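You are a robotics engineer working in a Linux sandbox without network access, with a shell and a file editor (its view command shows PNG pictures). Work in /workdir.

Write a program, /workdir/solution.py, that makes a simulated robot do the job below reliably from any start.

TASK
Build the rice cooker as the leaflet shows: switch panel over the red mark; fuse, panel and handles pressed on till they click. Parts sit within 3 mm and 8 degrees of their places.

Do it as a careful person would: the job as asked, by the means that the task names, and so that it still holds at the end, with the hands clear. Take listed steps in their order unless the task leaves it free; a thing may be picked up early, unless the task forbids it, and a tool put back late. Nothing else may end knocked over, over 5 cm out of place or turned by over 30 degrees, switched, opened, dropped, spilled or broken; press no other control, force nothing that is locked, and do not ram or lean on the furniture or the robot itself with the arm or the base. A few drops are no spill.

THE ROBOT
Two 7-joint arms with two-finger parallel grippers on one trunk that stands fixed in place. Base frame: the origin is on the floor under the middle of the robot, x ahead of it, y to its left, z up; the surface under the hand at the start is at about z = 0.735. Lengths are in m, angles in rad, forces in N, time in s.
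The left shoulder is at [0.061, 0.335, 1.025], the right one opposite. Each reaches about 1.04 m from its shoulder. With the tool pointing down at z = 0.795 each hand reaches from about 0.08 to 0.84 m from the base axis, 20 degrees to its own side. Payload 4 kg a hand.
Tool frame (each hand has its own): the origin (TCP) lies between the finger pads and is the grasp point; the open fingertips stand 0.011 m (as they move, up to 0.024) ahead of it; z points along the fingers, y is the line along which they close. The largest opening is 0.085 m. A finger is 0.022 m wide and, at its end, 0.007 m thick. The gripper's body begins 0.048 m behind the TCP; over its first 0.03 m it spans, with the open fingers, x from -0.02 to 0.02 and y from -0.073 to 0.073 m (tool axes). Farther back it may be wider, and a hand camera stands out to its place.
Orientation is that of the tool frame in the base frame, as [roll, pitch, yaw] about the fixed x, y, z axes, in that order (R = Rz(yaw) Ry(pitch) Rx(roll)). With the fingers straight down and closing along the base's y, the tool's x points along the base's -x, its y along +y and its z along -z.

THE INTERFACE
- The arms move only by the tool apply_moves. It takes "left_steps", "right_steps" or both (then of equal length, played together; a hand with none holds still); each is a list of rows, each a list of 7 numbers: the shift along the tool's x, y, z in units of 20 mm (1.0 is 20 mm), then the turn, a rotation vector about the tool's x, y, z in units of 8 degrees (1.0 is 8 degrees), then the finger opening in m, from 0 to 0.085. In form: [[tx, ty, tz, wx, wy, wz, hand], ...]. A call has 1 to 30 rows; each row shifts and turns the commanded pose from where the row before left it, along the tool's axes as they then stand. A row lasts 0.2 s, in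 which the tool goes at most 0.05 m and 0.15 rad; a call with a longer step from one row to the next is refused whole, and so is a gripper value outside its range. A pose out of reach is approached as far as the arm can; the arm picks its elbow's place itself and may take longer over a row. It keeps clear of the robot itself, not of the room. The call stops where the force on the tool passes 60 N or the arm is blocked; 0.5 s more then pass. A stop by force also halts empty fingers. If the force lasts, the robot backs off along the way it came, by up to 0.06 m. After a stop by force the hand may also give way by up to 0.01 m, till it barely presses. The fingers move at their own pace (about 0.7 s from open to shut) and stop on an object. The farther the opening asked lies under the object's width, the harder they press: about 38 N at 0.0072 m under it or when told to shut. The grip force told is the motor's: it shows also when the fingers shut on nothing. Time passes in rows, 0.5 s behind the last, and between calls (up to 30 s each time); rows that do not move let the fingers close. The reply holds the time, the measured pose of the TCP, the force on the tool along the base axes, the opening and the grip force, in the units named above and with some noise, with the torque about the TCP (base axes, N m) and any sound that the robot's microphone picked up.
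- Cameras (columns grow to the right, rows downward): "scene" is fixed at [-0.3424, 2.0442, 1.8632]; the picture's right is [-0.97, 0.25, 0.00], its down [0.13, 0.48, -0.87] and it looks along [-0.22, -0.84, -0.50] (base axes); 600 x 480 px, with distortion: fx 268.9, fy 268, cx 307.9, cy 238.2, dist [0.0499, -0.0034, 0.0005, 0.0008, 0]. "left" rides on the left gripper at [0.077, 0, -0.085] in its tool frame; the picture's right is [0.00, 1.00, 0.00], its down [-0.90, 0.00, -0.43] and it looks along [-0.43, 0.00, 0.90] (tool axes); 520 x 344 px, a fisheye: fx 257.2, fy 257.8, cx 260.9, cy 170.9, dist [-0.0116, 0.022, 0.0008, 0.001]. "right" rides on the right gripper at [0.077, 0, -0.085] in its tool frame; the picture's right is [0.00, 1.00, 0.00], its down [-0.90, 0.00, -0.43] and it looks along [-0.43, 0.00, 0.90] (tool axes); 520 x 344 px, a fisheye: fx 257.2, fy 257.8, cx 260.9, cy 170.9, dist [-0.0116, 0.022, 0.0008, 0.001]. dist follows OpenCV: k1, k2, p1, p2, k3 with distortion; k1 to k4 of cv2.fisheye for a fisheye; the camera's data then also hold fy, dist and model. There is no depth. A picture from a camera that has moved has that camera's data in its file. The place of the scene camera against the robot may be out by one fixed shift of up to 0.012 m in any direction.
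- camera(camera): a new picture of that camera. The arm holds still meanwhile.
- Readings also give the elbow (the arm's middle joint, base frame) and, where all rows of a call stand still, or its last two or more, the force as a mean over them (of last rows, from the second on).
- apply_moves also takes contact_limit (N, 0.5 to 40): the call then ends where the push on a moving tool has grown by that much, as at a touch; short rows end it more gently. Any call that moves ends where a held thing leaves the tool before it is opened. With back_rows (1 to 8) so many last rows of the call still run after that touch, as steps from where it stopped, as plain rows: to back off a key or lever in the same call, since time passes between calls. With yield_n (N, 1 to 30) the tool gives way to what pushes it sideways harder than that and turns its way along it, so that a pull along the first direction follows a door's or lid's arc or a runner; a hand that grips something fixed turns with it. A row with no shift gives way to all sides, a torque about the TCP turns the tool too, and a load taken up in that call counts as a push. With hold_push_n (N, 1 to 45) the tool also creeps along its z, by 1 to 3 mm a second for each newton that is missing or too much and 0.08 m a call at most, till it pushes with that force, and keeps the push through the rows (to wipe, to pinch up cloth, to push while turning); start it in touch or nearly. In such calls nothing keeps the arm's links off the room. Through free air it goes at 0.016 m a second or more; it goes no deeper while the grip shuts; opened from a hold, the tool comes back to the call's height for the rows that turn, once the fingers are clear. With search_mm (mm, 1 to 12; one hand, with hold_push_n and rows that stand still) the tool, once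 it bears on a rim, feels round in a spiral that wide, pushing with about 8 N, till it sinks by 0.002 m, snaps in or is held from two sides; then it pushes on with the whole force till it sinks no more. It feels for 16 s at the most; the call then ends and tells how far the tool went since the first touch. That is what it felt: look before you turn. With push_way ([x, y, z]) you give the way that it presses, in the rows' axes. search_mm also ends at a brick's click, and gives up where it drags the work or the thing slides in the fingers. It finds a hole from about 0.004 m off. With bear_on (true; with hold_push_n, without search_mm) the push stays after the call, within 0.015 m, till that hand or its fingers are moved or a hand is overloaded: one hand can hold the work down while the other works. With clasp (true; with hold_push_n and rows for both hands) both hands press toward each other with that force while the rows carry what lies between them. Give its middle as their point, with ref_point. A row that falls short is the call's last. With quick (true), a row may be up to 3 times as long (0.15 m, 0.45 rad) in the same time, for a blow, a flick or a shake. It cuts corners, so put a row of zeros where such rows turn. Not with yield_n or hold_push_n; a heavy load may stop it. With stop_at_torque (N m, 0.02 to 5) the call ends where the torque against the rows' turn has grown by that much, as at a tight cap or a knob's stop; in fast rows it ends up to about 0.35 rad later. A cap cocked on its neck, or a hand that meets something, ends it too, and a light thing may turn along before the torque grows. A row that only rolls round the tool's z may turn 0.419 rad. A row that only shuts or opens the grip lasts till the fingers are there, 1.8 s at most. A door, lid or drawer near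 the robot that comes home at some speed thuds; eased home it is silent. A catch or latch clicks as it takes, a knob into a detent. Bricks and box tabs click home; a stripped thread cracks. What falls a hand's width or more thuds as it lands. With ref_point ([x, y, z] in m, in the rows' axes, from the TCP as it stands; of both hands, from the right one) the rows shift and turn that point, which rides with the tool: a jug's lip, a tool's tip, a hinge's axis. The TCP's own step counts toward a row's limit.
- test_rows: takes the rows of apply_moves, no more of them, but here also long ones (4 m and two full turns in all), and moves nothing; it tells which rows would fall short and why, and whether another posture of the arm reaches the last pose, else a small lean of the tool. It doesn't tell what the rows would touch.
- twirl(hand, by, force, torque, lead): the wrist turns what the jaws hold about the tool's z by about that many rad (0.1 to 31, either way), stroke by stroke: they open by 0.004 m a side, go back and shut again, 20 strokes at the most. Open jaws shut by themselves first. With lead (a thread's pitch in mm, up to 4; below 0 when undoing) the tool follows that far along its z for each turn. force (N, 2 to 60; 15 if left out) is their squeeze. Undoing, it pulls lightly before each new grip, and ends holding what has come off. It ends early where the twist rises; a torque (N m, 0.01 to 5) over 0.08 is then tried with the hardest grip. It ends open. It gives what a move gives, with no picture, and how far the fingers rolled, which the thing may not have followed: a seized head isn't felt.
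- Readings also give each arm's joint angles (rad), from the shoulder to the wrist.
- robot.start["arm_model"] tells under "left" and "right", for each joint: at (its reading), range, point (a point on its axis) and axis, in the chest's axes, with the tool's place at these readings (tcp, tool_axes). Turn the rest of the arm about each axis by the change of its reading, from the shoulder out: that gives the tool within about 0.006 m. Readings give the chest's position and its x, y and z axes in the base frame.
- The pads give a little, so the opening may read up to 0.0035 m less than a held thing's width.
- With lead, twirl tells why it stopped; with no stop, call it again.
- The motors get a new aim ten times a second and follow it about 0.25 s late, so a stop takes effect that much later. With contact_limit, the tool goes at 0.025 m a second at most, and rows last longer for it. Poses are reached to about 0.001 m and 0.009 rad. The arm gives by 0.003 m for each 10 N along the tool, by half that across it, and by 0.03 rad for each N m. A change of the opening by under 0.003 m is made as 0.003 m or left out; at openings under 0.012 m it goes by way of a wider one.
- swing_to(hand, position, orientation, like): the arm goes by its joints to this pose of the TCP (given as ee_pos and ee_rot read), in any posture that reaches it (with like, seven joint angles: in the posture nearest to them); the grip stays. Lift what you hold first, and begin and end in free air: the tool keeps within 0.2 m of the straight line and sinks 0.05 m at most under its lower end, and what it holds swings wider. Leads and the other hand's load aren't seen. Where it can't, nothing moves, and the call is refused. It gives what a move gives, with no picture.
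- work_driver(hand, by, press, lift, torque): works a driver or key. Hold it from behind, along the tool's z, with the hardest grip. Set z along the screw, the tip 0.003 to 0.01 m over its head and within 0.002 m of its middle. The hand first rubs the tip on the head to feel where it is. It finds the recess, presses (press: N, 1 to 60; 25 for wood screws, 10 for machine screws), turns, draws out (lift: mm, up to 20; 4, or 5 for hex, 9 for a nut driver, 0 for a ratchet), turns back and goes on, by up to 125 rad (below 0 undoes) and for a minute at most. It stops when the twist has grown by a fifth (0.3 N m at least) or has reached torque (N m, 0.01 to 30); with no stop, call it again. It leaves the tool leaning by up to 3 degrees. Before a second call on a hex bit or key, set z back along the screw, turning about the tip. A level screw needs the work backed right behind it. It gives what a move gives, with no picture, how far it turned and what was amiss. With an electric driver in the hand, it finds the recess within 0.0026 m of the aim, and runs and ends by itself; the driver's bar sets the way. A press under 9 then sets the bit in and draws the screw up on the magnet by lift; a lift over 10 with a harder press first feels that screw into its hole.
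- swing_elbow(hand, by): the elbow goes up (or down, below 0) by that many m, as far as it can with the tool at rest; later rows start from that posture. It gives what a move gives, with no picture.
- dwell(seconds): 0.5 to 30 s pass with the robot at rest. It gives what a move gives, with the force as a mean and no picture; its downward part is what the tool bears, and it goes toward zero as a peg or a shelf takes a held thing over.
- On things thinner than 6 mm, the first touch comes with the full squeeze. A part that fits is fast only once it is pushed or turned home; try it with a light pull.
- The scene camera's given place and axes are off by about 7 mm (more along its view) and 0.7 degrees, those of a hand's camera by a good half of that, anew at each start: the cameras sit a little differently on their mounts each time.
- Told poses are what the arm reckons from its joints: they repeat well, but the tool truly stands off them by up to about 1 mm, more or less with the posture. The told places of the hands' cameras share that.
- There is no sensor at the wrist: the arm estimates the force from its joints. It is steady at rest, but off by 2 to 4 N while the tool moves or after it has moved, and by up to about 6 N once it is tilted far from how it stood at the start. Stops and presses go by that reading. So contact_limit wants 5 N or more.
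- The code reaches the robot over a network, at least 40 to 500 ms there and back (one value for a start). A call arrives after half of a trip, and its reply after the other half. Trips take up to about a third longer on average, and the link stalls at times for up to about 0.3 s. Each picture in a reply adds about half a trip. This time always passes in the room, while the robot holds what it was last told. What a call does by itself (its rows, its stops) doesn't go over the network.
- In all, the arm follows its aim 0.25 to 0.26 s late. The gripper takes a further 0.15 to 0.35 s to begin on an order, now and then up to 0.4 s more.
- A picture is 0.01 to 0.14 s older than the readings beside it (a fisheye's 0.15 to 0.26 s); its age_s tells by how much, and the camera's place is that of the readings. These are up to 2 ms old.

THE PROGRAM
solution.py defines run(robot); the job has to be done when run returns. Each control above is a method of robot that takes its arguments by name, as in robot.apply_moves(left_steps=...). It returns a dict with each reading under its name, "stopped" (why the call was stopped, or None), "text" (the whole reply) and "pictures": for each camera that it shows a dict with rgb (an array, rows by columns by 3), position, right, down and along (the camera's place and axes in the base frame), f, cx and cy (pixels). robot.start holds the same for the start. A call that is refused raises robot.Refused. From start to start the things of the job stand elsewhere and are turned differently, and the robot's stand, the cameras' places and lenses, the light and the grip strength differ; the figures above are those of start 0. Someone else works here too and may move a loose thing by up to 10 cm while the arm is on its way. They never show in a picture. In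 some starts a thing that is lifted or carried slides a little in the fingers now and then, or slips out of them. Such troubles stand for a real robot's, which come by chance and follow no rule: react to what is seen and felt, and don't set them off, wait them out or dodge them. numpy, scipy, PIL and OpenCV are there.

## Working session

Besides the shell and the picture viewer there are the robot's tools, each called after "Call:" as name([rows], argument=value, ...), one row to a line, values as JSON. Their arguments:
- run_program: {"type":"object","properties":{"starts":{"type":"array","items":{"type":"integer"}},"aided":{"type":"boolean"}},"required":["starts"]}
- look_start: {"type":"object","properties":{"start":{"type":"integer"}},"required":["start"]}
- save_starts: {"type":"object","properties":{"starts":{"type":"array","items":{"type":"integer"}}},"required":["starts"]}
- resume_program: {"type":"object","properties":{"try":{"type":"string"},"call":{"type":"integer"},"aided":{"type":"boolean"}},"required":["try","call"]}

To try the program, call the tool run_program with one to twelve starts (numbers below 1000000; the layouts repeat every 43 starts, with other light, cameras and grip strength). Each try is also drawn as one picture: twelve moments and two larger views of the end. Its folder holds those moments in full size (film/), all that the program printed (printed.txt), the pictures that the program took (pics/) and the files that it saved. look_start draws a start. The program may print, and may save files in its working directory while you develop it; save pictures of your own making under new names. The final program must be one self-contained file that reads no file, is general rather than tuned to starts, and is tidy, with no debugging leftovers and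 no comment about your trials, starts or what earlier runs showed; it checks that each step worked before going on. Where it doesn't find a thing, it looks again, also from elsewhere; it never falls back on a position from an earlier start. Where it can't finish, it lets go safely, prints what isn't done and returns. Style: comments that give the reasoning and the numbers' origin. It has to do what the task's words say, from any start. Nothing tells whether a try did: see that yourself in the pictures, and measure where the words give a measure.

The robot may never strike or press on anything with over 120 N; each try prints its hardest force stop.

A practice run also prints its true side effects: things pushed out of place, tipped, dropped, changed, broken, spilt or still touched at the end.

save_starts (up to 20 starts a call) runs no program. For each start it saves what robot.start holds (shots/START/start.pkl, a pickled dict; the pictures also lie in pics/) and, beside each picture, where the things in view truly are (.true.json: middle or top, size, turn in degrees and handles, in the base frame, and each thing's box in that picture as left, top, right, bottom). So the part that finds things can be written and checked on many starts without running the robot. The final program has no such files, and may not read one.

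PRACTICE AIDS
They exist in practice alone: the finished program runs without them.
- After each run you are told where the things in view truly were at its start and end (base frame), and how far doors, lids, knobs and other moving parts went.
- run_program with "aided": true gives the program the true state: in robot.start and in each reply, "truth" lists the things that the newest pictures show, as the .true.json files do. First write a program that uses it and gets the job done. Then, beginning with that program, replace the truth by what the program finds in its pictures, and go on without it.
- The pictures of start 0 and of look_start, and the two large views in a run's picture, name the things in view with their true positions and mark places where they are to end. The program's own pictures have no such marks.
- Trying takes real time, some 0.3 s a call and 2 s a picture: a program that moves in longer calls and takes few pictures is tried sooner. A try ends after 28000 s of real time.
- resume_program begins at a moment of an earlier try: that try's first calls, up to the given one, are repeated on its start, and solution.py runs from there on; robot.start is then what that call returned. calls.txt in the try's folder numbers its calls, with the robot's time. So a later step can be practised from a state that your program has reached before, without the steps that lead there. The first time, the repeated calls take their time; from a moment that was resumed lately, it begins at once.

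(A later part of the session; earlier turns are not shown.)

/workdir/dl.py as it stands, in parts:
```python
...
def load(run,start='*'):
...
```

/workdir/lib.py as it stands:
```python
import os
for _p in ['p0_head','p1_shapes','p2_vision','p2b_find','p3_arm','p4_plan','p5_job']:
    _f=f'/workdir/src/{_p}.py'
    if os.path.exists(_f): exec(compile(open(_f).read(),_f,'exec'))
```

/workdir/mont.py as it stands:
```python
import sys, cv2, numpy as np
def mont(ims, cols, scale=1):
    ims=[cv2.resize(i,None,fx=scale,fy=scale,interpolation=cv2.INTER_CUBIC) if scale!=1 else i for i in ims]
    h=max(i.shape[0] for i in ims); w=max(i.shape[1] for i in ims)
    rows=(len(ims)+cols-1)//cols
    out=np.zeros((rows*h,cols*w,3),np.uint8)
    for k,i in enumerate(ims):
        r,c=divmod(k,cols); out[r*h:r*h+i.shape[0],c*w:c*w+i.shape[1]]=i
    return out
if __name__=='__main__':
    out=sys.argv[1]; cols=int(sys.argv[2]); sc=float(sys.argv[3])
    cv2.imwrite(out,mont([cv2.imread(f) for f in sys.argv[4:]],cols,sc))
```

Call:
run_program(starts=[1,2,4,7,8,9,10,11,12,13], aided=true)

```text
start 1: the program ran to its end; ended at 1016 s after 550 calls; force stops 0; side effects: none; picture: runs/018_start1/film.png
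truly, at the start (base frame, m): rice cooker base middle [0.595, -0.164, 0.748], turned 1.0 degrees; ceramic post middle [0.392, -0.033, 0.746], turned 78.0 degrees; ceramic post middle [0.69, -0.047, 0.746], turned 53.0 degrees; ceramic post middle [0.366, -0.095, 0.746], turned 35.0 degrees; switch arm middle [0.547, 0.071, 0.739], turned -54.0 degrees; sensor spring middle [0.592, -0.04, 0.741], turned 89.0 degrees; heating plate middle [0.407, 0.203, 0.745], turned -178.0 degrees; pot sensor middle [0.446, -0.092, 0.743], turned 178.0 degrees; rice cooker shell middle [0.701, 0.13, 0.785], turned -90.0 degrees; inner pot middle [0.707, -0.378, 0.78], turned -94.0 degrees; rice cooker lid middle [0.524, -0.355, 0.756], turned -94.0 degrees; switch panel middle [0.738, -0.236, 0.743], turned -87.0 degrees; side handle middle [0.464, -0.222, 0.744], turned 87.0 degrees; side handle middle [0.506, 0.007, 0.744], turned 104.0 degrees; steel thumb nut middle [0.535, 0.313, 0.741], turned -90.0 degrees; steel thumb nut middle [0.48, 0.313, 0.741], turned -90.0 degrees
truly, at the end (base frame, m): rice cooker base middle [0.596, -0.164, 0.748], turned 2.0 degrees; rice cooker shell middle [0.596, -0.171, 0.801], turned 1.0 degrees; inner pot middle [0.596, -0.16, 0.818], turned -92.0 degrees; rice cooker lid middle [0.596, -0.16, 0.877], turned -93.0 degrees; switch panel middle [0.598, -0.253, 0.787], turned 1.0 degrees; side handle middle [0.69, -0.16, 0.83], turned -179.0 degrees; side handle middle [0.501, -0.164, 0.83], turned -178.0 degrees; motor end bell middle [0.525, 0.393, 0.754], turned 0.0 degrees; motor stator middle [0.525, 0.478, 0.753], turned 0.0 degrees; front fan guard middle [0.7, 0.371, 0.754], turned 0.0 degrees; motor rotor middle [0.755, 0.508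, 0.8], turned -90.0 degrees; guard cap middle [0.755, 0.581, 0.742], turned -90.0 degrees
end 550 1016 left 0

start 2: the program ran to its end; ended at 960 s after 549 calls; force stops 0; side effects: none; picture: runs/018_start2/film.png
truly, at the start (base frame, m): rice cooker base middle [0.635, -0.089, 0.748], turned -86.0 degrees; ceramic post middle [0.405, 0.075, 0.746], turned 158.0 degrees; ceramic post middle [0.752, -0.171, 0.746], turned 128.0 degrees; switch arm middle [0.49, -0.24, 0.739], turned -2.0 degrees; sensor spring middle [0.683, -0.223, 0.741], turned 172.0 degrees; heating plate middle [0.471, 0.179, 0.745], turned -178.0 degrees; pot sensor middle [0.373, -0.185, 0.743], turned -18.0 degrees; rice cooker shell middle [0.675, 0.123, 0.785], turned -88.0 degrees; inner pot middle [0.715, -0.384, 0.78], turned -90.0 degrees; rice cooker lid middle [0.465, -0.403, 0.756], turned 152.0 degrees; thermal fuse middle [0.447, 0.047, 0.741], turned -175.0 degrees; switch panel middle [0.547, -0.223, 0.743], turned -95.0 degrees; side handle middle [0.751, -0.247, 0.744], turned -133.0 degrees; side handle middle [0.44, -0.154, 0.744], turned 139.0 degrees; steel thumb nut middle [0.535, 0.313, 0.741], turned -90.0 degrees; steel thumb nut middle [0.48, 0.313, 0.741], turned -90.0 degrees
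truly, at the end (base frame, m): rice cooker base middle [0.636, -0.088, 0.748], turned -87.0 degrees; heating plate middle [0.638, -0.088, 0.764], turned 153.0 degrees; pot sensor middle [0.637, -0.089, 0.771], turned -16.0 degrees; rice cooker shell middle [0.628, -0.09, 0.801], turned -85.0 degrees; inner pot middle [0.715, -0.384, 0.78], turned -90.0 degrees; rice cooker lid middle [0.465, -0.403, 0.756], turned 152.0 degrees; switch panel middle [0.547, -0.223, 0.743], turned -95.0 degrees; side handle middle [0.646, -0.183, 0.83], turned -86.0 degrees; side handle middle [0.629, 0.005, 0.83], turned 95.0 degrees; motor end bell middle [0.525, 0.393, 0.754], turned 0.0 degrees; motor stator middle [0.525, 0.478, 0.753], turned 0.0 degrees; steel thumb nut middle [0.48, 0.313, 0.741], turned -90.0 degrees; steel thumb nut middle [0.535, 0.313, 0.741], turned -90.0 degrees; front fan guard middle [0.7, 0.371, 0.754], turned 0.0 degrees; motor rotor middle [0.755, 0.508, 0.8], turned -90.0 degrees; guard cap middle [0.755, 0.581, 0.742], turned -90.0 degrees
end 549 960 left 3

start 4: the program ran to its end; ended at 998 s after 537 calls; force stops 0; side effects: none; picture: runs/018_start4/film.png
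truly, at the start (base frame, m): rice cooker base middle [0.659, -0.142, 0.748], turned -96.0 degrees; ceramic post middle [0.605, -0.006, 0.746], turned 8.0 degrees; ceramic post middle [0.523, -0.007, 0.746], turned -91.0 degrees; ceramic post middle [0.455, -0.049, 0.746], turned -43.0 degrees; switch arm middle [0.44, -0.19, 0.739], turned -30.0 degrees; heating plate middle [0.508, 0.124, 0.745], turned -146.0 degrees; pot sensor middle [0.81, -0.295, 0.743], turned 108.0 degrees; rice cooker shell middle [0.751, 0.08, 0.785], turned -90.0 degrees; inner pot middle [0.738, -0.428, 0.78], turned -95.0 degrees; rice cooker lid middle [0.463, -0.388, 0.756], turned -140.0 degrees; thermal fuse middle [0.799, -0.067, 0.741], turned -113.0 degrees; switch panel middle [0.517, -0.215, 0.743], turned 54.0 degrees; side handle middle [0.527, -0.118, 0.744], turned -25.0 degrees; side handle middle [0.732, -0.288, 0.744], turned 139.0 degrees; steel thumb nut middle [0.53, 0.263, 0.741], turned -90.0 degrees; steel thumb nut middle [0.585, 0.263, 0.741], turned -90.0 degrees
truly, at the end (base frame, m): rice cooker base middle [0.659, -0.142, 0.748], turned -96.0 degrees; switch arm middle [0.63, -0.139, 0.747], turned -95.0 degrees; heating plate middle [0.66, -0.142, 0.764], turned -95.0 degrees; pot sensor middle [0.659, -0.142, 0.771], turned 104.0 degrees; rice cooker shell middle [0.651, -0.14, 0.801], turned -96.0 degrees; inner pot middle [0.661, -0.141, 0.818], turned -87.0 degrees; rice cooker lid middle [0.66, -0.14, 0.877], turned -145.0 degrees; switch panel middle [0.569, -0.131, 0.787], turned -96.0 degrees; side handle middle [0.67, -0.047, 0.83], turned 84.0 degrees; side handle middle [0.65, -0.235, 0.83], turned -97.0 degrees; motor end bell middle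 [0.575, 0.343, 0.754], turned 0.0 degrees; motor stator middle [0.575, 0.428, 0.753], turned 0.0 degrees; steel thumb nut middle [0.53, 0.263, 0.741], turned -90.0 degrees; steel thumb nut middle [0.585, 0.263, 0.741], turned -90.0 degrees; front fan guard middle [0.75, 0.321, 0.754], turned 0.0 degrees; motor rotor middle [0.805, 0.458, 0.8], turned -90.0 degrees
end 537 998 left 0

start 7: the program ran to its end; ended at 1151 s after 591 calls; force stops 0; side effects: none; picture: runs/018_start7/film.png
truly, at the start (base frame, m): rice cooker base middle [0.614, -0.105, 0.748], turned -90.0 degrees; ceramic post middle [0.4, 0.104, 0.746], turned -19.0 degrees; ceramic post middle [0.545, 0.109, 0.746], turned 28.0 degrees; ceramic post middle [0.72, 0.018, 0.746], turned -148.0 degrees; switch arm middle [0.485, -0.127, 0.739], turned -6.0 degrees; sensor spring middle [0.663, -0.218, 0.741], turned 94.0 degrees; heating plate middle [0.503, 0.208, 0.745], turned 171.0 degrees; pot sensor middle [0.518, -0.227, 0.743], turned -114.0 degrees; rice cooker shell middle [0.69, 0.159, 0.785], turned -90.0 degrees; inner pot middle [0.692, -0.365, 0.78], turned -102.0 degrees; rice cooker lid middle [0.343, -0.298, 0.756], turned -139.0 degrees; thermal fuse middle [0.76, -0.129, 0.741], turned -133.0 degrees; switch panel middle [0.768, -0.234, 0.743], turned -92.0 degrees; side handle middle [0.484, 0.048, 0.744], turned 127.0 degrees; side handle middle [0.416, -0.092, 0.744], turned 1.0 degrees; steel thumb nut middle [0.48, 0.313, 0.741], turned -90.0 degrees
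truly, at the end (base frame, m): rice cooker base middle [0.614, -0.105, 0.748], turned -90.0 degrees; heating plate middle [0.615, -0.105, 0.764], turned 151.0 degrees; pot sensor middle [0.615, -0.106, 0.771], turned -115.0 degrees; rice cooker shell middle [0.606, -0.103, 0.801], turned -91.0 degrees; inner pot middle [0.692, -0.365, 0.78], turned -102.0 degrees; rice cooker lid middle [0.343, -0.298, 0.756], turned -139.0 degrees; switch panel middle [0.768, -0.234, 0.743], turned -92.0 degrees; side handle middle [0.616, -0.009, 0.83], turned 90.0 degrees; side handle middle [0.614, -0.198, 0.83], turned -90.0 degrees; motor end bell middle [0.525, 0.393, 0.754], turned 0.0 degrees; motor stator middle [0.525, 0.478, 0.753], turned 0.0 degrees; steel thumb nut middle [0.48, 0.313, 0.741], turned -90.0 degrees; steel thumb nut middle [0.535, 0.313, 0.741], turned -90.0 degrees; front fan guard middle [0.7, 0.371, 0.754], turned 0.0 degrees; motor rotor middle [0.755, 0.508, 0.8], turned -90.0 degrees; guard cap middle [0.755, 0.581, 0.742], turned -90.0 degrees
end 591 1151 left 3

start 8: the program ran to its end; ended at 883 s after 523 calls; force stops 0; side effects: none; picture: runs/018_start8/film.png
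truly, at the start (base frame, m): rice cooker base middle [0.667, -0.092, 0.748], turned -85.0 degrees; ceramic post middle [0.703, -0.248, 0.746], turned 163.0 degrees; ceramic post middle [0.525, 0.036, 0.746], turned -56.0 degrees; ceramic post middle [0.625, 0.025, 0.746], turned -84.0 degrees; switch arm middle [0.53, -0.102, 0.739], turned 35.0 degrees; sensor spring middle [0.663, -0.226, 0.741], turned 81.0 degrees; heating plate middle [0.411, 0.12, 0.745], turned 42.0 degrees; pot sensor middle [0.793, -0.138, 0.743], turned -96.0 degrees; rice cooker shell middle [0.751, 0.13, 0.785], turned -90.0 degrees; inner pot middle [0.74, -0.359, 0.78], turned -85.0 degrees; rice cooker lid middle [0.464, -0.278, 0.756], turned -102.0 degrees; thermal fuse middle [0.79, -0.083, 0.741], turned -40.0 degrees; switch panel middle [0.77, -0.222, 0.743], turned -40.0 degrees; side handle middle [0.59, 0.185, 0.744], turned -179.0 degrees; side handle middle [0.424, -0.14, 0.744], turned -143.0 degrees; steel thumb nut middle [0.53, 0.313, 0.741], turned -90.0 degrees
truly, at the end (base frame, m): rice cooker base middle [0.667, -0.092, 0.748], turned -85.0 degrees; switch arm middle [0.639, -0.095, 0.747], turned -84.0 degrees; heating plate middle [0.668, -0.092, 0.764], turned 36.0 degrees; pot sensor middle [0.668, -0.092, 0.771], turned -90.0 degrees; rice cooker shell middle [0.657, -0.093, 0.801], turned -83.0 degrees; inner pot middle [0.665, -0.092, 0.818], turned -78.0 degrees; rice cooker lid middle [0.666, -0.091, 0.877], turned -95.0 degrees; switch panel middle [0.576, -0.103, 0.787], turned -83.0 degrees; side handle middle [0.655, 0.002, 0.83], turned 97.0 degrees; side handle middle [0.678, -0.186, 0.83], turned -84.0 degrees; motor end bell middle [0.575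, 0.393, 0.754], turned 0.0 degrees; motor stator middle [0.575, 0.478, 0.753], turned 0.0 degrees; steel thumb nut middle [0.53, 0.313, 0.741], turned -90.0 degrees; steel thumb nut middle [0.585, 0.313, 0.741], turned -90.0 degrees; front fan guard middle [0.75, 0.371, 0.754], turned 0.0 degrees; motor rotor middle [0.805, 0.508, 0.8], turned -90.0 degrees
end 522 883 left 0

start 9: the program ran to its end; ended at 893 s after 563 calls; force stops 0; side effects: none; picture: runs/018_start9/film.png
truly, at the start (base frame, m): rice cooker base middle [0.614, -0.105, 0.748], turned -90.0 degrees; ceramic post middle [0.644, -0.235, 0.746], turned -75.0 degrees; ceramic post middle [0.364, 0.024, 0.746], turned 166.0 degrees; ceramic post middle [0.424, -0.09, 0.746], turned 111.0 degrees; switch arm middle [0.439, -0.153, 0.739], turned -116.0 degrees; sensor spring middle [0.714, -0.273, 0.741], turned -92.0 degrees; heating plate middle [0.442, 0.154, 0.745], turned 160.0 degrees; pot sensor middle [0.499, -0.051, 0.743], turned 8.0 degrees; rice cooker shell middle [0.694, 0.149, 0.785], turned -90.0 degrees; inner pot middle [0.674, -0.395, 0.78], turned 176.0 degrees; rice cooker lid middle [0.362, -0.341, 0.756], turned 0.0 degrees; thermal fuse middle [0.446, -0.015, 0.741], turned 141.0 degrees; switch panel middle [0.739, -0.155, 0.743], turned -68.0 degrees; side handle middle [0.372, -0.063, 0.744], turned 48.0 degrees; side handle middle [0.548, -0.227, 0.744], turned 130.0 degrees; steel thumb nut middle [0.535, 0.313, 0.741], turned -90.0 degrees
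truly, at the end (base frame, m): rice cooker base middle [0.614, -0.105, 0.748], turned -90.0 degrees; heating plate middle [0.615, -0.104, 0.764], turned 150.0 degrees; pot sensor middle [0.616, -0.105, 0.771], turned 9.0 degrees; rice cooker shell middle [0.606, -0.104, 0.801], turned -89.0 degrees; inner pot middle [0.674, -0.395, 0.78], turned 176.0 degrees; rice cooker lid middle [0.362, -0.341, 0.756], turned 0.0 degrees; switch panel middle [0.739, -0.155, 0.743], turned -68.0 degrees; side handle middle [0.613, -0.009, 0.83], turned 90.0 degrees; side handle middle [0.616, -0.198, 0.83], turned 90.0 degrees; motor end bell middle [0.525, 0.393, 0.754], turned 0.0 degrees; motor stator middle [0.525, 0.478, 0.753], turned 0.0 degrees; steel thumb nut middle [0.48, 0.313, 0.741], turned -90.0 degrees; steel thumb nut middle [0.535, 0.313, 0.741], turned -90.0 degrees; front fan guard middle [0.7, 0.371, 0.754], turned 0.0 degrees; motor rotor middle [0.755, 0.508, 0.8], turned -90.0 degrees; guard cap middle [0.755, 0.581, 0.742], turned -90.0 degrees
end 563 893 left 3

start 10: the program ran to its end; ended at 944 s after 563 calls; force stops 0; side effects: none; picture: runs/018_start10/film.png
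truly, at the start (base frame, m): rice cooker base middle [0.612, -0.104, 0.748], turned -93.0 degrees; ceramic post middle [0.499, -0.056, 0.746], turned -108.0 degrees; ceramic post middle [0.413, 0.121, 0.746], turned -72.0 degrees; switch arm middle [0.379, -0.111, 0.739], turned 108.0 degrees; sensor spring middle [0.583, -0.222, 0.741], turned 7.0 degrees; heating plate middle [0.53, 0.161, 0.745], turned -90.0 degrees; pot sensor middle [0.7, -0.234, 0.743], turned -168.0 degrees; rice cooker shell middle [0.701, 0.13, 0.785], turned -90.0 degrees; inner pot middle [0.682, -0.389, 0.78], turned -89.0 degrees; rice cooker lid middle [0.373, -0.345, 0.756], turned 82.0 degrees; thermal fuse middle [0.761, -0.274, 0.741], turned 11.0 degrees; switch panel middle [0.481, -0.171, 0.743], turned -98.0 degrees; side handle middle [0.538, 0.034, 0.744], turned -8.0 degrees; side handle middle [0.507, -0.249, 0.744], turned 106.0 degrees; steel thumb nut middle [0.48, 0.313, 0.741], turned -90.0 degrees; steel thumb nut middle [0.535, 0.313, 0.741], turned -90.0 degrees
truly, at the end (base frame, m): rice cooker base middle [0.613, -0.104, 0.748], turned -93.0 degrees; heating plate middle [0.614, -0.103, 0.764], turned -93.0 degrees; pot sensor middle [0.614, -0.104, 0.771], turned -172.0 degrees; rice cooker shell middle [0.604, -0.102, 0.801], turned -93.0 degrees; inner pot middle [0.614, -0.103, 0.818], turned -102.0 degrees; rice cooker lid middle [0.614, -0.103, 0.877], turned 76.0 degrees; switch panel middle [0.522, -0.097, 0.787], turned -94.0 degrees; side handle middle [0.619, -0.008, 0.83], turned -94.0 degrees; side handle middle [0.608, -0.197, 0.83], turned 86.0 degrees; motor end bell middle [0.525, 0.393, 0.754], turned 0.0 degrees; motor stator middle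 [0.525, 0.478, 0.753], turned 0.0 degrees; steel thumb nut middle [0.48, 0.313, 0.741], turned -90.0 degrees; steel thumb nut middle [0.535, 0.313, 0.741], turned -90.0 degrees; front fan guard middle [0.7, 0.371, 0.754], turned 0.0 degrees; motor rotor middle [0.755, 0.508, 0.8], turned -90.0 degrees; guard cap middle [0.755, 0.581, 0.742], turned -90.0 degrees
end 563 944 left 0

start 11: the program ran to its end; ended at 1225 s after 625 calls; force stops 0; side effects: none; picture: runs/018_start11/film.png
truly, at the start (base frame, m): rice cooker base middle [0.604, -0.101, 0.748], turned -96.0 degrees; ceramic post middle [0.459, -0.013, 0.746], turned -115.0 degrees; ceramic post middle [0.359, -0.005, 0.746], turned 171.0 degrees; ceramic post middle [0.341, 0.048, 0.746], turned 10.0 degrees; switch arm middle [0.745, -0.028, 0.739], turned 33.0 degrees; sensor spring middle [0.436, 0.05, 0.741], turned 142.0 degrees; heating plate middle [0.527, 0.15, 0.745], turned -92.0 degrees; pot sensor middle [0.743, -0.223, 0.743], turned -6.0 degrees; rice cooker shell middle [0.701, 0.13, 0.785], turned -90.0 degrees; inner pot middle [0.681, -0.348, 0.78], turned -81.0 degrees; rice cooker lid middle [0.366, -0.244, 0.756], turned -75.0 degrees; thermal fuse middle [0.735, -0.103, 0.741], turned 80.0 degrees; switch panel middle [0.739, -0.171, 0.743], turned 28.0 degrees; side handle middle [0.447, -0.086, 0.744], turned -55.0 degrees; side handle middle [0.556, 0.046, 0.744], turned 35.0 degrees; steel thumb nut middle [0.48, 0.313, 0.741], turned -90.0 degrees
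truly, at the end (base frame, m): rice cooker base middle [0.602, -0.099, 0.748], turned -96.0 degrees; switch arm middle [0.576, -0.09, 0.753], turned -107.0 degrees; heating plate middle [0.603, -0.098, 0.764], turned -96.0 degrees; pot sensor middle [0.604, -0.099, 0.773], turned -14.0 degrees; rice cooker shell middle [0.594, -0.097, 0.801], turned -96.0 degrees; inner pot middle [0.681, -0.348, 0.78], turned -81.0 degrees; rice cooker lid middle [0.366, -0.244, 0.756], turned -75.0 degrees; switch panel middle [0.739, -0.171, 0.743], turned 28.0 degrees; side handle middle [0.593, -0.192, 0.83], turned -97.0 degrees; side handle middle [0.614, -0.004, 0.83], turned 83.0 degrees; motor end bell middle [0.525, 0.393, 0.754], turned 0.0 degrees; motor stator middle [0.525, 0.478, 0.753], turned 0.0 degrees; steel thumb nut middle [0.48, 0.313, 0.741], turned -90.0 degrees; spacer sleeve middle [0.48, 0.543, 0.741], turned -90.0 degrees; steel thumb nut middle [0.535, 0.313, 0.741], turned -90.0 degrees; front fan guard middle [0.7, 0.371, 0.754], turned 0.0 degrees
end 625 1225 left 3

start 12: the program ran to its end; ended at 931 s after 534 calls; force stops 0; side effects: none; picture: runs/018_start12/film.png
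truly, at the start (base frame, m): rice cooker base middle [0.592, -0.158, 0.748], turned -180.0 degrees; ceramic post middle [0.445, -0.195, 0.746], turned -64.0 degrees; ceramic post middle [0.608, 0.024, 0.746], turned 43.0 degrees; switch arm middle [0.609, -0.286, 0.739], turned -101.0 degrees; sensor spring middle [0.707, -0.076, 0.741], turned -131.0 degrees; heating plate middle [0.504, 0.144, 0.745], turned -57.0 degrees; rice cooker shell middle [0.741, 0.089, 0.785], turned -93.0 degrees; inner pot middle [0.765, -0.41, 0.78], turned -90.0 degrees; rice cooker lid middle [0.586, -0.444, 0.756], turned 96.0 degrees; thermal fuse middle [0.711, -0.259, 0.741], turned 17.0 degrees; switch panel middle [0.509, -0.29, 0.743], turned 104.0 degrees; side handle middle [0.55, 0.004, 0.744], turned 166.0 degrees; side handle middle [0.457, -0.097, 0.744], turned 97.0 degrees; steel thumb nut middle [0.53, 0.263, 0.741], turned -90.0 degrees; steel thumb nut middle [0.585, 0.263, 0.741], turned -90.0 degrees; motor end bell middle [0.575, 0.343, 0.754], turned 0.0 degrees
truly, at the end (base frame, m): rice cooker base middle [0.593, -0.158, 0.748], turned -180.0 degrees; heating plate middle [0.593, -0.159, 0.764], turned -60.0 degrees; pot sensor middle [0.593, -0.16, 0.771], turned 144.0 degrees; rice cooker shell middle [0.594, -0.15, 0.801], turned 180.0 degrees; inner pot middle [0.765, -0.41, 0.78], turned -90.0 degrees; rice cooker lid middle [0.586, -0.444, 0.756], turned 96.0 degrees; switch panel middle [0.509, -0.29, 0.743], turned 104.0 degrees; side handle middle [0.688, -0.16, 0.83], turned 179.0 degrees; side handle middle [0.499, -0.159, 0.83], turned 180.0 degrees; motor end bell middle [0.575, 0.343, 0.754], turned 0.0 degrees; motor stator middle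 [0.575, 0.428, 0.753], turned 0.0 degrees; steel thumb nut middle [0.53, 0.263, 0.741], turned -90.0 degrees; spacer sleeve middle [0.53, 0.493, 0.741], turned -90.0 degrees; steel thumb nut middle [0.585, 0.263, 0.741], turned -90.0 degrees; front fan guard middle [0.75, 0.321, 0.754], turned 0.0 degrees; motor rotor middle [0.805, 0.458, 0.8], turned -90.0 degrees
end 534 931 left 3

start 13: the program ran to its end; ended at 1562 s after 811 calls; force stops 0; side effects: none; picture: runs/018_start13/film.png
truly, at the start (base frame, m): rice cooker base middle [0.652, -0.105, 0.748], turned -90.0 degrees; ceramic post middle [0.384, 0.031, 0.746], turned 150.0 degrees; ceramic post middle [0.538, -0.181, 0.746], turned -27.0 degrees; ceramic post middle [0.606, 0.006, 0.746], turned 176.0 degrees; switch arm middle [0.617, -0.332, 0.739], turned 41.0 degrees; sensor spring middle [0.766, -0.157, 0.741], turned 143.0 degrees; heating plate middle [0.568, 0.156, 0.745], turned -81.0 degrees; pot sensor middle [0.694, -0.235, 0.743], turned -88.0 degrees; rice cooker shell middle [0.742, 0.124, 0.785], turned -90.0 degrees; inner pot middle [0.761, -0.358, 0.78], turned -88.0 degrees; rice cooker lid middle [0.438, -0.372, 0.756], turned -155.0 degrees; switch panel middle [0.802, -0.058, 0.743], turned 152.0 degrees; side handle middle [0.536, -0.015, 0.744], turned 169.0 degrees; side handle middle [0.444, 0.01, 0.744], turned -60.0 degrees; steel thumb nut middle [0.53, 0.313, 0.741], turned -90.0 degrees; steel thumb nut middle [0.585, 0.313, 0.741], turned -90.0 degrees
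truly, at the end (base frame, m): rice cooker base middle [0.651, -0.104, 0.748], turned -89.0 degrees; rice cooker shell middle [0.652, -0.131, 0.803], turned -86.0 degrees; inner pot middle [0.663, -0.133, 0.819], turned -90.0 degrees; rice cooker lid middle [0.438, -0.372, 0.756], turned -155.0 degrees; switch panel middle [0.569, -0.134, 0.795], turned -86.0 degrees; side handle middle [0.67, -0.228, 0.809], turned -86.0 degrees; side handle middle [0.657, -0.044, 0.852], turned -85.0 degrees; motor end bell middle [0.575, 0.393, 0.754], turned 0.0 degrees; motor stator middle [0.575, 0.478, 0.753], turned 0.0 degrees; steel thumb nut middle [0.53, 0.313, 0.741], turned -90.0 degrees; spacer sleeve middle [0.53, 0.543, 0.741], turned -90.0 degrees; steel thumb nut middle [0.585, 0.313, 0.741], turned -90.0 degrees; front fan guard middle [0.75, 0.371, 0.754], turned 0.0 degrees; motor rotor middle [0.805, 0.508, 0.8], turned -90.0 degrees; guard cap middle [0.805, 0.581, 0.742], turned -90.0 degrees
end 811 1562 left 2
```

```bash
cd /workdir && python f.py 18 | cut -c1-170 | awk '!(seen[$0]++ > 1)' | head -230
```

```text
===== 018_start1
[102] t=190 thermal fuse down right w26 [ 742. -124.  741.] h127 l55 -> [395.  -5. 735.] h120 l35
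  [120] load fuse 0.52/56 d[-0.  0.  0.] r[ 0.  -0.  -0.1] | t-e [ 0.9 -0.7  1.7] tilt 1
[200] t=358 heating plate SEAT right w52 [406. 206. 744.] h92 l0 -> [ 595. -162.  755.] h32 l0
  [217] load plate 0.78/121 d[ 0.2 -0.3  3.9] r[0.5 1.  0.2] | t-e [ 0.6 -0.7 -0.1] tilt 1
  lower 10.9 True
  slide 0
  lower 10.4 True
  slide 0
  lower 11.1 True
  lower 10.4 True
  lower 8.4 True
[334] t=607 side handle SEAT left w46 [505.   9. 743.] h-76 l0 -> [ 500. -164.  821.] h1 l0
  [341] loose handle 0.00/97 d[ 13.9 -14.5   0. ] r[ 0.   0.  -8.3] | t-e [ 17.1 -49.3   0.5] tilt 0
the side handle is not where it was; looking again
  found side handle 0.96 [535. -53. 743.] [0. 0. 1.]
[361] t=652 side handle SEAT left w46 [535. -53. 743.] h89 l14 -> [ 500. -164.  821.] h-179 l14
  [372] load handle 0.23/77 d[ 0.   0.6 -0. ] r[-0. -0.  0.] | t-e [ 2.4 -1.   0.9] tilt 0
  [377] load handle 0.22/77 d[-0.   0.3 -0. ] r[ 0.   0.  -0.1] | t-e [0.8 0.4 1.5] tilt 3
  lower 8.6 True
  [382] load handle 0.26/77 d[-0.  0. -0.] r[ 0.   0.  -0.1] | t-e [1.3 0.3 1.7] tilt 3
  slide 4
[390] t=704 switch panel down right w56 [ 737. -235.  743.] h92 l0 -> [383.  -4. 743.] h92 l0
the switch panel is not where it was; looking again
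[457] t=820 switch panel SEAT right w46 [356.  -4. 763.] h30 l7 -> [ 599. -254.  759.] h91 l7
  lower 11.2 True
[492] t=898 inner pot SEAT right w8 [ 706. -377.  780.] h30 l20 -> [ 596. -160.  782.] h31 l20
  [519] seat pot 0.93/223 d[-0.5  2.4  0. ] r[0. 0. 0.] | t-e [ 0.2 -1.9 -0.7] tilt 0
[521] t=962 lid SEAT right w30 [ 524. -354.  756.] h30 l0 -> [ 596. -160.  856.] h31 l0
The rice cooker is built.
===== 018_start10
[131] t=222 thermal fuse down right w26 [360.  -5. 741.] h130 l45 -> [360.  -5. 735.] h120 l45
  [146] load fuse 0.33/70 d[ 0.  -0.1 -0. ] r[-0. -0. -0.] | t-e [ 1.7 -0.9 -1.5] tilt 3
[260] t=424 pot sensor SEAT right w25 [ 698. -234.  743.] h90 l0 -> [ 614. -102.  768.] h86 l0
  lower -1.5 False
[343] t=556 side handle SEAT left w46 [537.  36. 743.] h-8 l0 -> [620.  -7. 821.] h-94 l0
  lower 9.4 True
[472] t=767 inner pot SEAT right w8 [ 679. -389.  780.] h30 l20 -> [ 613. -102.  782.] h26 l20
    [486] apply_moves stopped in row 4 (right hand): the held thing left the tool; the commanded pose is now the measured one {'open': (0.0848, 0.0)}
the right hand was stopped in row 4 (right hand): the held thing left the tool; the commanded pose is now the measured one; looking again
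  found inner pot 0.67 [ 654. -330.  780.] [0. 0. 1.]
[531] t=880 lid SEAT right w30 [ 371. -343.  756.] h-0 l7 -> [ 612. -102.  856.] h-4 l7
The rice cooker is built.
===== 018_start11
[47] t=120 ceramic post SEAT left w15 [361.  -4. 746.] h-90 l0 -> [587. -61. 743.] h-96 l0
  [60] load post 0.41/49 d[-0. -0.  0.] r[-0.  0.  0.] | t-e [-1.  -1.6 -0. ] tilt 0
  [65] load post 0.51/41 d[ 0. -0.  0.] r[ 0.  0. -0.] | t-e [-1.3 -1.5  0.2] tilt 0
[105] t=222 thermal fuse down right w26 [ 737. -103.  741.] h-11 l7 -> [354.   0. 741.] h-41 l7
  [118] load fuse 0.49/71 d[0.  0.2 0. ] r[ 0.  -0.  -0.2] | t-e [ 2.2  0.  -1.3] tilt 90
[130] t=266 thermal fuse down right w26 [359.  -4. 741.] h-40 l50 -> [360.  -5. 735.] h-30 l40
  [151] loose fuse 0.87/82 d[ 1.2 -0.3  0. ] r[0.  0.  5.7] | t-e [-0.2 -0.7  0. ] tilt 0
[151] t=304 thermal fuse SEAT right w12 [361.  -5. 743.] h-114 l0 -> [ 622. -140.  743.] h-96 l0
  [158] loose fuse 1.00/82 d[-1.  -0.8  0. ] r[ 0.   0.  -5.7] | t-e [0.9 0.1 0. ] tilt 0
[175] t=350 switch arm SEAT right w22 [732.  -3. 739.] h-98 l14 -> [ 604. -101.  743.] h134 l14
the fingers did not close on the switch arm; looking again
    [187] apply_moves stopped in row 4 (right hand): the held thing left the tool; the commanded pose is now the measured one {'open': (0.0851, 0.0147)}
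the right hand was stopped in row 4 (right hand): the held thing left the tool; the commanded pose is now the measured one; looking again
[209] t=410 switch arm SEAT right w22 [728.  -5. 739.] h78 l14 -> [ 604. -101.  743.] h-46 l14
  [217] loose arm 0.82/87 d[-2. -0.  0.] r[ 0.   0.  -9.5] | t-e [ 0.5 -0.8  0. ] tilt 0
  [222] load arm 0.21/85 d[ 0.  -0.2  0. ] r[-0.  -0.   0.2] | t-e [ 5.9  3.2 -1.7] tilt 0
  [228] load arm 0.24/85 d[ 0.  -0.3  0. ] r[0.  0.  0.1] | t-e [ 6.3  3.5 -1.8] tilt 0
  [235] seat arm 0.51/76 d[ 1.2 -0.5  0. ] r[0.  0.  1.5] | t-e [-0.6  7.1  6. ] tilt 9
[236] t=466 sensor spring SEAT right w16 [437.  51. 741.] h-45 l0 -> [603. -99. 751.] h-51 l0
  lower 3.4 False
[260] t=505 heating plate SEAT left w52 [528. 151. 744.] h-92 l0 -> [603. -99. 755.] h-96 l0
    [272] apply_moves stopped in row 8 (left hand): the held thing left the tool; the commanded pose is now the measured one {'open': (0.0416, 0.0847)}
the left hand was stopped in row 8 (left hand): the held thing left the tool; the commanded pose is now the measured one; looking again
  found heating plate 0.92 [529. 150. 744.] [0. 0. 1.]
[421] t=812 side handle SEAT right w46 [421.  -5. 743.] h36 l0 -> [615.  -3. 821.] h84 l0
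  [442] load handle 0.40/86 d[-0.  0.  0.] r[-0.   0.   0.1] | t-e [ 0.1  0.  -1. ] tilt 0
[450] t=881 switch panel down right w46 [ 739. -170.  743.] h117 l0 -> [387.  20. 743.] h117 l0
the switch panel is not where it was; looking again
[479] t=932 switch panel down right w46 [ 740. -170.  743.] h117 l0 -> [387.  20. 743.] h117 l0
[507] t=986 switch panel down right w46 [ 740. -171.  743.] h118 l0 -> [387.  20. 743.] h118 l0
[534] t=1038 switch panel down right w46 [ 740. -170.  743.] h117 l0 -> [387.  20. 743.] h117 l0
[561] t=1096 switch panel down right w46 [ 740. -171.  743.] h117 l0 -> [387.  20. 743.] h117 l0
[587] t=1147 switch panel down right w46 [ 740. -170.  743.] h117 l0 -> [387.  20. 743.] h117 l0
[615] t=1203 switch panel down right w46 [ 740. -170.  743.] h118 l0 -> [387.  20. 743.] h118 l0
Not mounted: switch panel, inner pot, lid
===== 018_start12
[355] t=628 switch panel down right w56 [ 509. -289.  743.] h104 l0 -> [378. -22. 743.] h104 l0
[384] t=671 switch panel down right w56 [ 509. -290.  743.] h104 l0 -> [378. -22. 743.] h104 l0
[411] t=720 switch panel down right w56 [ 509. -290.  743.] h103 l0 -> [378. -22. 743.] h103 l0
[439] t=764 switch panel down right w56 [ 509. -290.  743.] h104 l0 -> [378. -22. 743.] h104 l0
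[467] t=812 switch panel down right w56 [ 510. -290.  743.] h104 l0 -> [378. -22. 743.] h104 l0
[495] t=860 switch panel down right w56 [ 509. -290.  743.] h104 l0 -> [378. -22. 743.] h104 l0
[524] t=912 switch panel down right w56 [ 510. -290.  743.] h104 l0 -> [378. -22. 743.] h104 l0
Not mounted: switch panel, inner pot, lid
===== 018_start13
[48] t=118 ceramic post SEAT right w15 [ 538. -181.  746.] h90 l0 -> [630. -68. 743.] h90 l0
  [65] load post 0.52/54 d[-0. -0.  0.] r[-0.  0.  0.] | t-e [ 1.4  0.3 -0.2] tilt 0
[73] t=158 ceramic post SEAT right w15 [383.  29. 746.] h90 l0 -> [ 630. -140.  743.] h91 l0
  [80] loose post 0.02/54 d[20.1  4.2  0. ] r[0. 0. 0.] | t-e [-16.  -61.7   0. ] tilt 0
the ceramic post is not where it was; looking again
   still ceramic post [  0.03 315.  ]
  found ceramic post 0.86 [387. -28. 746.] [0. 0. 1.]
[100] t=202 ceramic post SEAT right w15 [387. -28. 746.] h90 l0 -> [ 630. -140.  743.] h91 l0
  faces False z agree 1.0 y agree 1.0
  faces False z agree 1.0 y agree 1.0
[140] t=266 switch panel down left w56 [801. -58. 743.] h-27 l28 -> [ 451. -153.  743.] h3 l28
  [160] load panel 0.29/85 d[-0.  -0.1  0. ] r[-0.   0.  -0.1] | t-e [1.8 0.7 3. ] tilt 90
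  lower 4.9 True
[216] t=397 thermal fuse down left w26 [409. 113. 741.] h-163 l40 -> [410. 115. 735.] h-120 l50
the thermal fuse is not where it was; looking again
[261] t=484 thermal fuse SEAT right w12 [408. 115. 743.] h149 l0 -> [ 673. -141.  743.] h91 l0
  lower 5.8 True
  lower 5.6 True
  lower 6.0 True
  lower 5.9 True
[361] t=679 heating plate SEAT left w52 [567. 156. 744.] h-66 l7 -> [ 651. -103.  755.] h-74 l7
  [380] host base 0.86/133 d[-1.4 -2.7  0. ] r[0.  0.  0.2] | t-e [0.  1.6 0. ] tilt 0
[496] t=932 switch panel down right w46 [ 449. -124.  743.] h93 l35 -> [410. -25. 735.] h120 l55
  [519] loose panel 0.78/120 d[0. 1. 0.] r[0.  0.  8.2] | t-e [1. 0. 0.] tilt 0
[520] t=972 switch panel SEAT right w46 [410. -24. 763.] h128 l7 -> [ 558. -108.  759.] h-178 l7
  [527] loose panel 0.85/96 d[0.2 0.8 0. ] r[ 0.   0.  -8.3] | t-e [ 0.7 -0.8  0. ] tilt 0
  [537] load panel 0.16/45 d[ 0.  -0.1 -0. ] r[-0. -0.  0.] | t-e [ 0.7 -0.5  3.2] tilt 1
  lower 5.3 True
  [542] load panel 0.35/43 d[ 0.   0.1 -0. ] r[0.  0.  0.1] | t-e [ 0.2 -0.8  3.1] tilt 1
  slide 5
  lower 5.2 True
[550] t=1030 inner pot SEAT right w8 [ 761. -356.  780.] h-150 l20 -> [ 651. -105.  782.] h-148 l20
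  [576] seat pot 0.96/218 d[-1.4  3.6  0. ] r[0. 0. 0.] | t-e [-0.  -0.1 -0.7] tilt 0
the inner pot does not sit in its place; looking again
[594] t=1113 inner pot SEAT right w8 [ 649. -101.  819.] h32 l20 -> [ 651. -105.  782.] h32 l20
  [606] slid pot 0.30/159 d[ 0.9 -0.7 -0.1] r[ 2.5  2.2 -0.2] | t-e [-0.  -9.9 -8. ] tilt 10
  [606] load pot 0.26/161 d[0.9 0.  7.5] r[ 1.1  3.9 -0.1] | t-e [ -0.1 -10.5 -15.6] tilt 10
the inner pot is not in the fingers as it was taken; looking again
[634] t=1208 inner pot SEAT right w8 [ 653. -106.  819.] h-163 l20 -> [ 651. -105.  782.] h-178 l20
  [645] load pot 0.50/159 d[-0.1  0.3 -0.4] r[ 2.8  1.3 -0.1] | t-e [-1.1 -4.7 -4. ] tilt 6
  [649] load pot 0.45/196 d[ 0.7 -1.3 -1.4] r[ 1.8  0.6 -0.1] | t-e [-1.8 -3.6 -1.5] tilt 3
  [649] host shell 0.25/232 d[-2.1  0.5  0. ] r[0.  0.  0.2] | t-e [ 1.2  2.4 89. ] tilt 6
the shell is not where it was; looking again
   still inner pot [   0.13 1004.  ]
the inner pot is not in sight; looking again
the inner pot is not in sight; looking again
Not mounted: inner pot, lid
===== 018_start2
[46] t=110 ceramic post SEAT right w15 [ 753. -170.  746.] h30 l7 -> [613. -53. 743.] h34 l7
  [58] load post 0.43/51 d[-0.  0.  0.] r[0. 0. 0.] | t-e [ 1.4  0.1 -0.4] tilt 0
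  [63] load post 0.49/51 d[ 0.  -0.1  0. ] r[-0. -0. -0.] | t-e [ 1.9  0.9 -0.6] tilt 0
[107] t=208 thermal fuse down left w26 [446.  46. 741.] h-86 l35 -> [360.   0. 735.] h-120 l55
the thermal fuse is not where it was; looking again
[152] t=276 thermal fuse SEAT right w12 [360.  -1. 743.] h154 l0 -> [ 661. -124.  743.] h93 l0
  lower 5.6 True
[316] t=564 side handle SEAT right w46 [ 752. -247.  743.] h47 l0 -> [ 643. -184.  821.] h93 l0
  lower 7.3 True
  lower 6.6 True
[378] t=680 switch panel down right w56 [ 548. -221.  743.] h85 l0 -> [388.  -2. 743.] h85 l0
[405] t=723 switch panel down right w56 [ 548. -223.  743.] h85 l0 -> [388.  -2. 743.] h85 l0
[431] t=762 switch panel down right w56 [ 548. -223.  743.] h86 l0 -> [388.  -2. 743.] h86 l0
[457] t=807 switch panel down right w56 [ 548. -223.  743.] h85 l0 -> [388.  -3. 743.] h85 l0
[484] t=850 switch panel down right w56 [ 548. -223.  743.] h86 l0 -> [388.  -2. 743.] h86 l0
[512] t=897 switch panel down right w56 [ 548. -223.  743.] h85 l0 -> [388.  -3. 743.] h85 l0
[539] t=942 switch panel down right w56 [ 548. -223.  743.] h85 l0 -> [388.  -2. 743.] h85 l0
===== 018_start4
[154] t=289 thermal fuse SEAT right w12 [425.  -9. 743.] h120 l0 -> [ 678. -182.  743.] h84 l0
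  lower 5.5 True
  lower 5.3 True
  lower 7.1 True
  lower 5.4 True
[205] t=389 switch arm SEAT right w9 [ 454. -165.  739.] h60 l7 -> [ 659. -142.  743.] h-6 l7
  [217] load arm 0.50/34 d[-0.   0.2 -0. ] r[ 0.   0.  -0.2] | t-e [1.8 0.1 0.2] tilt 0
[364] t=673 side handle SEAT right w46 [ 527. -117.  743.] h-25 l7 -> [669. -48. 821.] h84 l7
  lower 7.7 True
  lower 8.9 True
  lower 9.5 True
[508] t=949 lid SEAT right w30 [ 463. -387.  756.] h60 l0 -> [ 660. -141.  856.] h54 l0
===== 018_start7
[91] t=197 ceramic post SEAT right w15 [398. 103. 746.] h90 l0 -> [ 593. -142.  743.] h90 l0
  [109] load post 0.49/39 d[-0.   0.2 -0. ] r[-0.  0.  0.] | t-e [ 1.4 -0.4 -0.5] tilt 0
[124] t=252 thermal fuse down right w26 [ 760. -130.  741.] h137 l45 -> [375.  15. 735.] h150 l45
  [142] load fuse 0.46/56 d[-0.  -0.2 -0. ] r[-0.  -0.   0.1] | t-e [ 0.2 -1.   0.6] tilt 1
  [149] loose fuse 0.74/82 d[-0.8  1.5  0. ] r[0.  0.  6.6] | t-e [0.8 0.5 0. ] tilt 0
[150] t=296 thermal fuse SEAT right w12 [374.  16. 743.] h67 l0 -> [ 637. -142.  743.] h90 l0
  lower 4.8 True
[304] t=559 side handle SEAT right w46 [415. -93. 743.] h1 l0 -> [ 615. -201.  821.] h-89 l0
  [318] load handle 0.48/77 d[-0.   0.9  0. ] r[-0.  -0.  -0.1] | t-e [ 2.4 -0.9  0.1] tilt 0
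[331] t=616 side handle SEAT right w46 [483.  47. 743.] h-54 l0 -> [614. -12. 821.] h-90 l0
  lower 7.6 True
  slide 1
  lower 6.7 True
  slide 1
the switch panel is not in sight; looking again
the switch panel is not in sight; looking again
===== 018_start8
[49] t=105 ceramic post SEAT right w15 [525.  36. 746.] h75 l0 -> [642. -57. 743.] h80 l0
  [61] load post 0.51/45 d[-0.  -0.1  0. ] r[-0. -0.  0.] | t-e [1.1 0.1 0.1] tilt 0
[73] t=136 ceramic post SEAT right w15 [ 703. -248.  746.] h90 l0 -> [ 649. -130.  743.] h95 l0
  [85] load post 0.86/21 d[-0.   0.6 -0. ] r[-0.  0.  0.] | t-e [ 0.8 -0.7  0.1] tilt 0
[104] t=174 thermal fuse down right w26 [789. -83. 741.] h50 l35 -> [425. -25. 735.] h120 l55
row 1 steps farther than a row can; nothing moved; looking again
[168] t=275 thermal fuse SEAT right w12 [425. -25. 743.] h30 l0 -> [ 692. -128.  743.] h96 l0
  lower 5.5 True
[361] t=591 side handle SEAT left w46 [589. 186. 743.] h-178 l0 -> [657.   4. 821.] h96 l0
  [373] load handle 0.48/86 d[0. 0. 0.] r[-0.  -0.   0.2] | t-e [ 2.2  0.8 -0.2] tilt 0
[464] t=775 inner pot SEAT right w8 [406.  55. 780.] h90 l20 -> [666. -92. 782.] h97 l20
  [491] seat pot 0.88/222 d[-2.4  0.   0. ] r[0. 0. 0.] | t-e [ 1.5 -0.3 -0.7] tilt 0
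[492] t=840 lid SEAT right w30 [ 466. -277.  756.] h90 l0 -> [666. -92. 856.] h97 l0
===== 018_start9
[46] t=98 ceramic post SEAT left w15 [422. -89. 746.] h-90 l0 -> [594. -69. 743.] h-90 l0
  [59] load post 0.43/46 d[-0.   0.2  0. ] r[ 0. -0.  0.] | t-e [-1.5  0.9 -0. ] tilt 0
  [64] load post 0.51/47 d[ 0.  -0.2  0. ] r[-0.  0. -0.] | t-e [-1.3 -0.  -0.3] tilt 0
[102] t=180 thermal fuse down left w26 [447. -14. 741.] h-130 l45 -> [435.  10. 735.] h-150 l45
  [116] load fuse 0.29/70 d[-0.   0.2 -0. ] r[-0.  0. -0.] | t-e [ 2.2  1.1 -1. ] tilt 90
  [119] load fuse 0.43/68 d[-0. -0. -0.] r[-0.  -0.  -0.1] | t-e [ 3.6  2.  -2.8] tilt 1
[389] t=623 switch panel down right w56 [ 740. -155.  743.] h112 l7 -> [412.  12. 743.] h142 l7
[416] t=668 switch panel down right w56 [ 739. -156.  743.] h112 l7 -> [412.  12. 743.] h142 l7
[444] t=707 switch panel down right w56 [ 740. -155.  743.] h111 l7 -> [413.  12. 743.] h141 l7
[472] t=750 switch panel down right w56 [ 738. -155.  743.] h111 l7 -> [413.  12. 743.] h141 l7
[499] t=790 switch panel down right w56 [ 740. -153.  743.] h111 l7 -> [441.   0. 743.] h111 l7
[526] t=834 switch panel down right w56 [ 740. -154.  743.] h111 l7 -> [413.  12. 743.] h141 l7
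[553] t=874 switch panel down right w56 [ 738. -156.  743.] h112 l7 -> [412.  12. 743.] h142 l7
```

```bash
cd /workdir && grep -n -A14 "^\[378\]" runs/018_start2/dev.txt | cut -c1-150; grep -n -B12 -A3 "panel is not in sight" runs/018_start7/dev.txt | head -40 | cut -c1-150; grep -n -A12 "^\[107\]" runs/018_start2/dev.txt | cut -c1-150;  grep -n -A12 "^\[104\]" runs/018_start8/dev.txt | cut -c1-150; python - <<'EOF'
from dl import *
L,shots=load(18,1)
for s in shots[2:12:3]+shots[-3:]:
    print(s.call,[(t['centre'],t['size'],t['yaw']) for t in s.truth if 'base' in t['name']])
print([k for k in shots[3].truth[0]])
EOF
```

```text
152:[378] t=680 switch panel down right w56 [ 548. -221.  743.] h85 l0 -> [388.  -2. 743.] h85 l0
153-  check  (1)
154-  [386] loose panel 0.99/96 d[-0.6 -0.6  0. ] r[-0. -0.  0.] | t-e [-0.7 -1.   0. ] tilt 90
155-the switch panel is not where it was; looking again
156-   still inner pot [  0.85 676.  ]
157-   still lid [  0.95 515.  ]
158-   still switch panel [  0.79 547.  ]
159-[405] t=723 switch panel down right w56 [ 548. -223.  743.] h85 l0 -> [388.  -2. 743.] h85 l0
160-  check  (2)
161-  [412] loose panel 0.95/97 d[-0.5  1.   0. ] r[0.  0.  0.3] | t-e [-0.5 -0.9  0. ] tilt 90
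162-the switch panel is not where it was; looking again
163-   still inner pot [  0.73 555.  ]
164-   still lid [  0.66 533.  ]
165-   still switch panel [  0.89 483.  ]
166-[431] t=762 switch panel down right w56 [ 548. -223.  743.] h86 l0 -> [388.  -2. 743.] h86 l0
136-  lower 7.6 True
137-  [354] load handle 0.68/69 d[ 0.  -0.1  0. ] r[-0.  -0.  -0.2] | t-e [ 1.8 -1.  -0.2] tilt 0
138-  [354] host shell 0.95/81 d[-0.1 -0.1  0. ] r[ 0.   0.  -0.1] | t-e [-1.   1.3  0. ] tilt 0
139-  slide 1
140-  lower 6.7 True
141-  [359] load handle 0.77/69 d[0.  0.1 0. ] r[-0.   0.  -0.1] | t-e [ 1.3 -1.3 -0.1] tilt 0
142-  [359] host shell 0.99/80 d[-0.2  0.4  0. ] r[ 0.   0.  -0.2] | t-e [-0.9  0.9  0. ] tilt 0
143-  slide 1
144-  lower 2.1 True
145-  push 14 False
146-    [363] apply_moves  {'heard': 'snap'}
147-  push 18 True
148:the switch panel is not in sight; looking again
149-   still inner pot [  0.87 799.  ]
150-   still lid [  0.98 429.  ]
151-   still inner pot [   0.83 1037.  ]
152-   still lid [  0.97 724.  ]
153:the switch panel is not in sight; looking again
154-   still inner pot [  0.83 801.  ]
155-   still lid [  0.98 431.  ]
156-   still inner pot [   0.76 1035.  ]
157-   still lid [  0.98 721.  ]
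158:the switch panel is not in sight; looking again
159-   still inner pot [  0.85 804.  ]
160-   still lid [  0.98 428.  ]
161-   still inner pot [   0.82 1036.  ]
162-   still lid [  0.98 722.  ]
163:the switch panel is not in sight; looking again
164-   still inner pot [  0.84 799.  ]
165-   still lid [  0.98 430.  ]
166-   still inner pot [   0.77 1035.  ]
167-   still lid [  0.98 720.  ]
168:the switch panel is not in sight; looking again
169-   still inner pot [  0.84 798.  ]
170-   still lid [  0.98 432.  ]
171-   still inner pot [   0.7 1034. ]
172-   still lid [  0.97 725.  ]
173:the switch panel is not in sight; looking again
174-   still inner pot [  0.84 795.  ]
175-   still lid [  0.98 429.  ]
38:[107] t=208 thermal fuse down left w26 [446.  46. 741.] h-86 l35 -> [360.   0. 735.] h-120 l55
39-  check  (2)
40-  [114] loose fuse 0.82/71 d[0.2 0.7 0. ] r[-0.  -0.   1.4] | t-e [0.7 0.4 0. ] tilt 90
41-  [119] load fuse 0.71/70 d[0.  0.8 0. ] r[-0.  -0.   0.1] | t-e [ 1.6  1.4 -0.9] tilt 90
42-  [123] load fuse 0.89/70 d[ 0.   0.1 -0. ] r[0.  0.  0.1] | t-e [ 1.5 -0.3  0.6] tilt 1
43-  lower -0.2 False
44-  [129] loose fuse 0.79/71 d[-0.4 -1.1  0. ] r[0.  0.  0.7] | t-e [0.4 2.1 0. ] tilt 0
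45-the thermal fuse is not where it was; looking again
46-   still shell [   0.72 1203.  ]
47-   still inner pot [  0.73 553.  ]
48-   still lid [  0.85 531.  ]
49-   still heating plate [  0.8 834. ]
50-   still switch panel [  0.79 582.  ]
38:[104] t=174 thermal fuse down right w26 [789. -83. 741.] h50 l35 -> [425. -25. 735.] h120 l55
39-  check  (4)
40-  [111] loose fuse 0.95/78 d[0.7 1.1 0. ] r[-0.   0.  -2.3] | t-e [ 0.6 -1.5  0. ] tilt 90
41-  [116] load fuse 0.70/71 d[0.  0.5 0. ] r[-0.  -0.   0.1] | t-e [ 0.6 -0.4 -0.7] tilt 90
42-row 1 steps farther than a row can; nothing moved; looking again
43-   still shell [   0.74 1211.  ]
44-   still inner pot [  0.79 680.  ]
45-   still lid [  0.74 658.  ]
46-   still heating plate [  0.82 912.  ]
47-   still switch panel [  0.84 552.  ]
48-   still thermal fuse [  0.74 406.  ]
49-   still switch arm [  0.82 435.  ]
50-   still side handle [  0.84 512.  ]
5 [([0.595, -0.164, 0.748], [0.162, 0.163, 0.026], 1.0)]
11 [([0.595, -0.164, 0.748], [0.162, 0.163, 0.026], 1.0)]
20 [([0.595, -0.164, 0.748], [0.162, 0.163, 0.026], 1.0)]
29 [([0.595, -0.164, 0.748], [0.162, 0.163, 0.026], 1.0)]
538 [([0.596, -0.164, 0.748], [0.162, 0.163, 0.026], 2.0)]
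542 [([0.596, -0.164, 0.748], [0.162, 0.163, 0.026], 2.0)]
549 [([0.596, -0.164, 0.748], [0.162, 0.163, 0.026], 2.0)]
['name', 'centre', 'size', 'yaw', 'tilt', 'foot_top_z']
```

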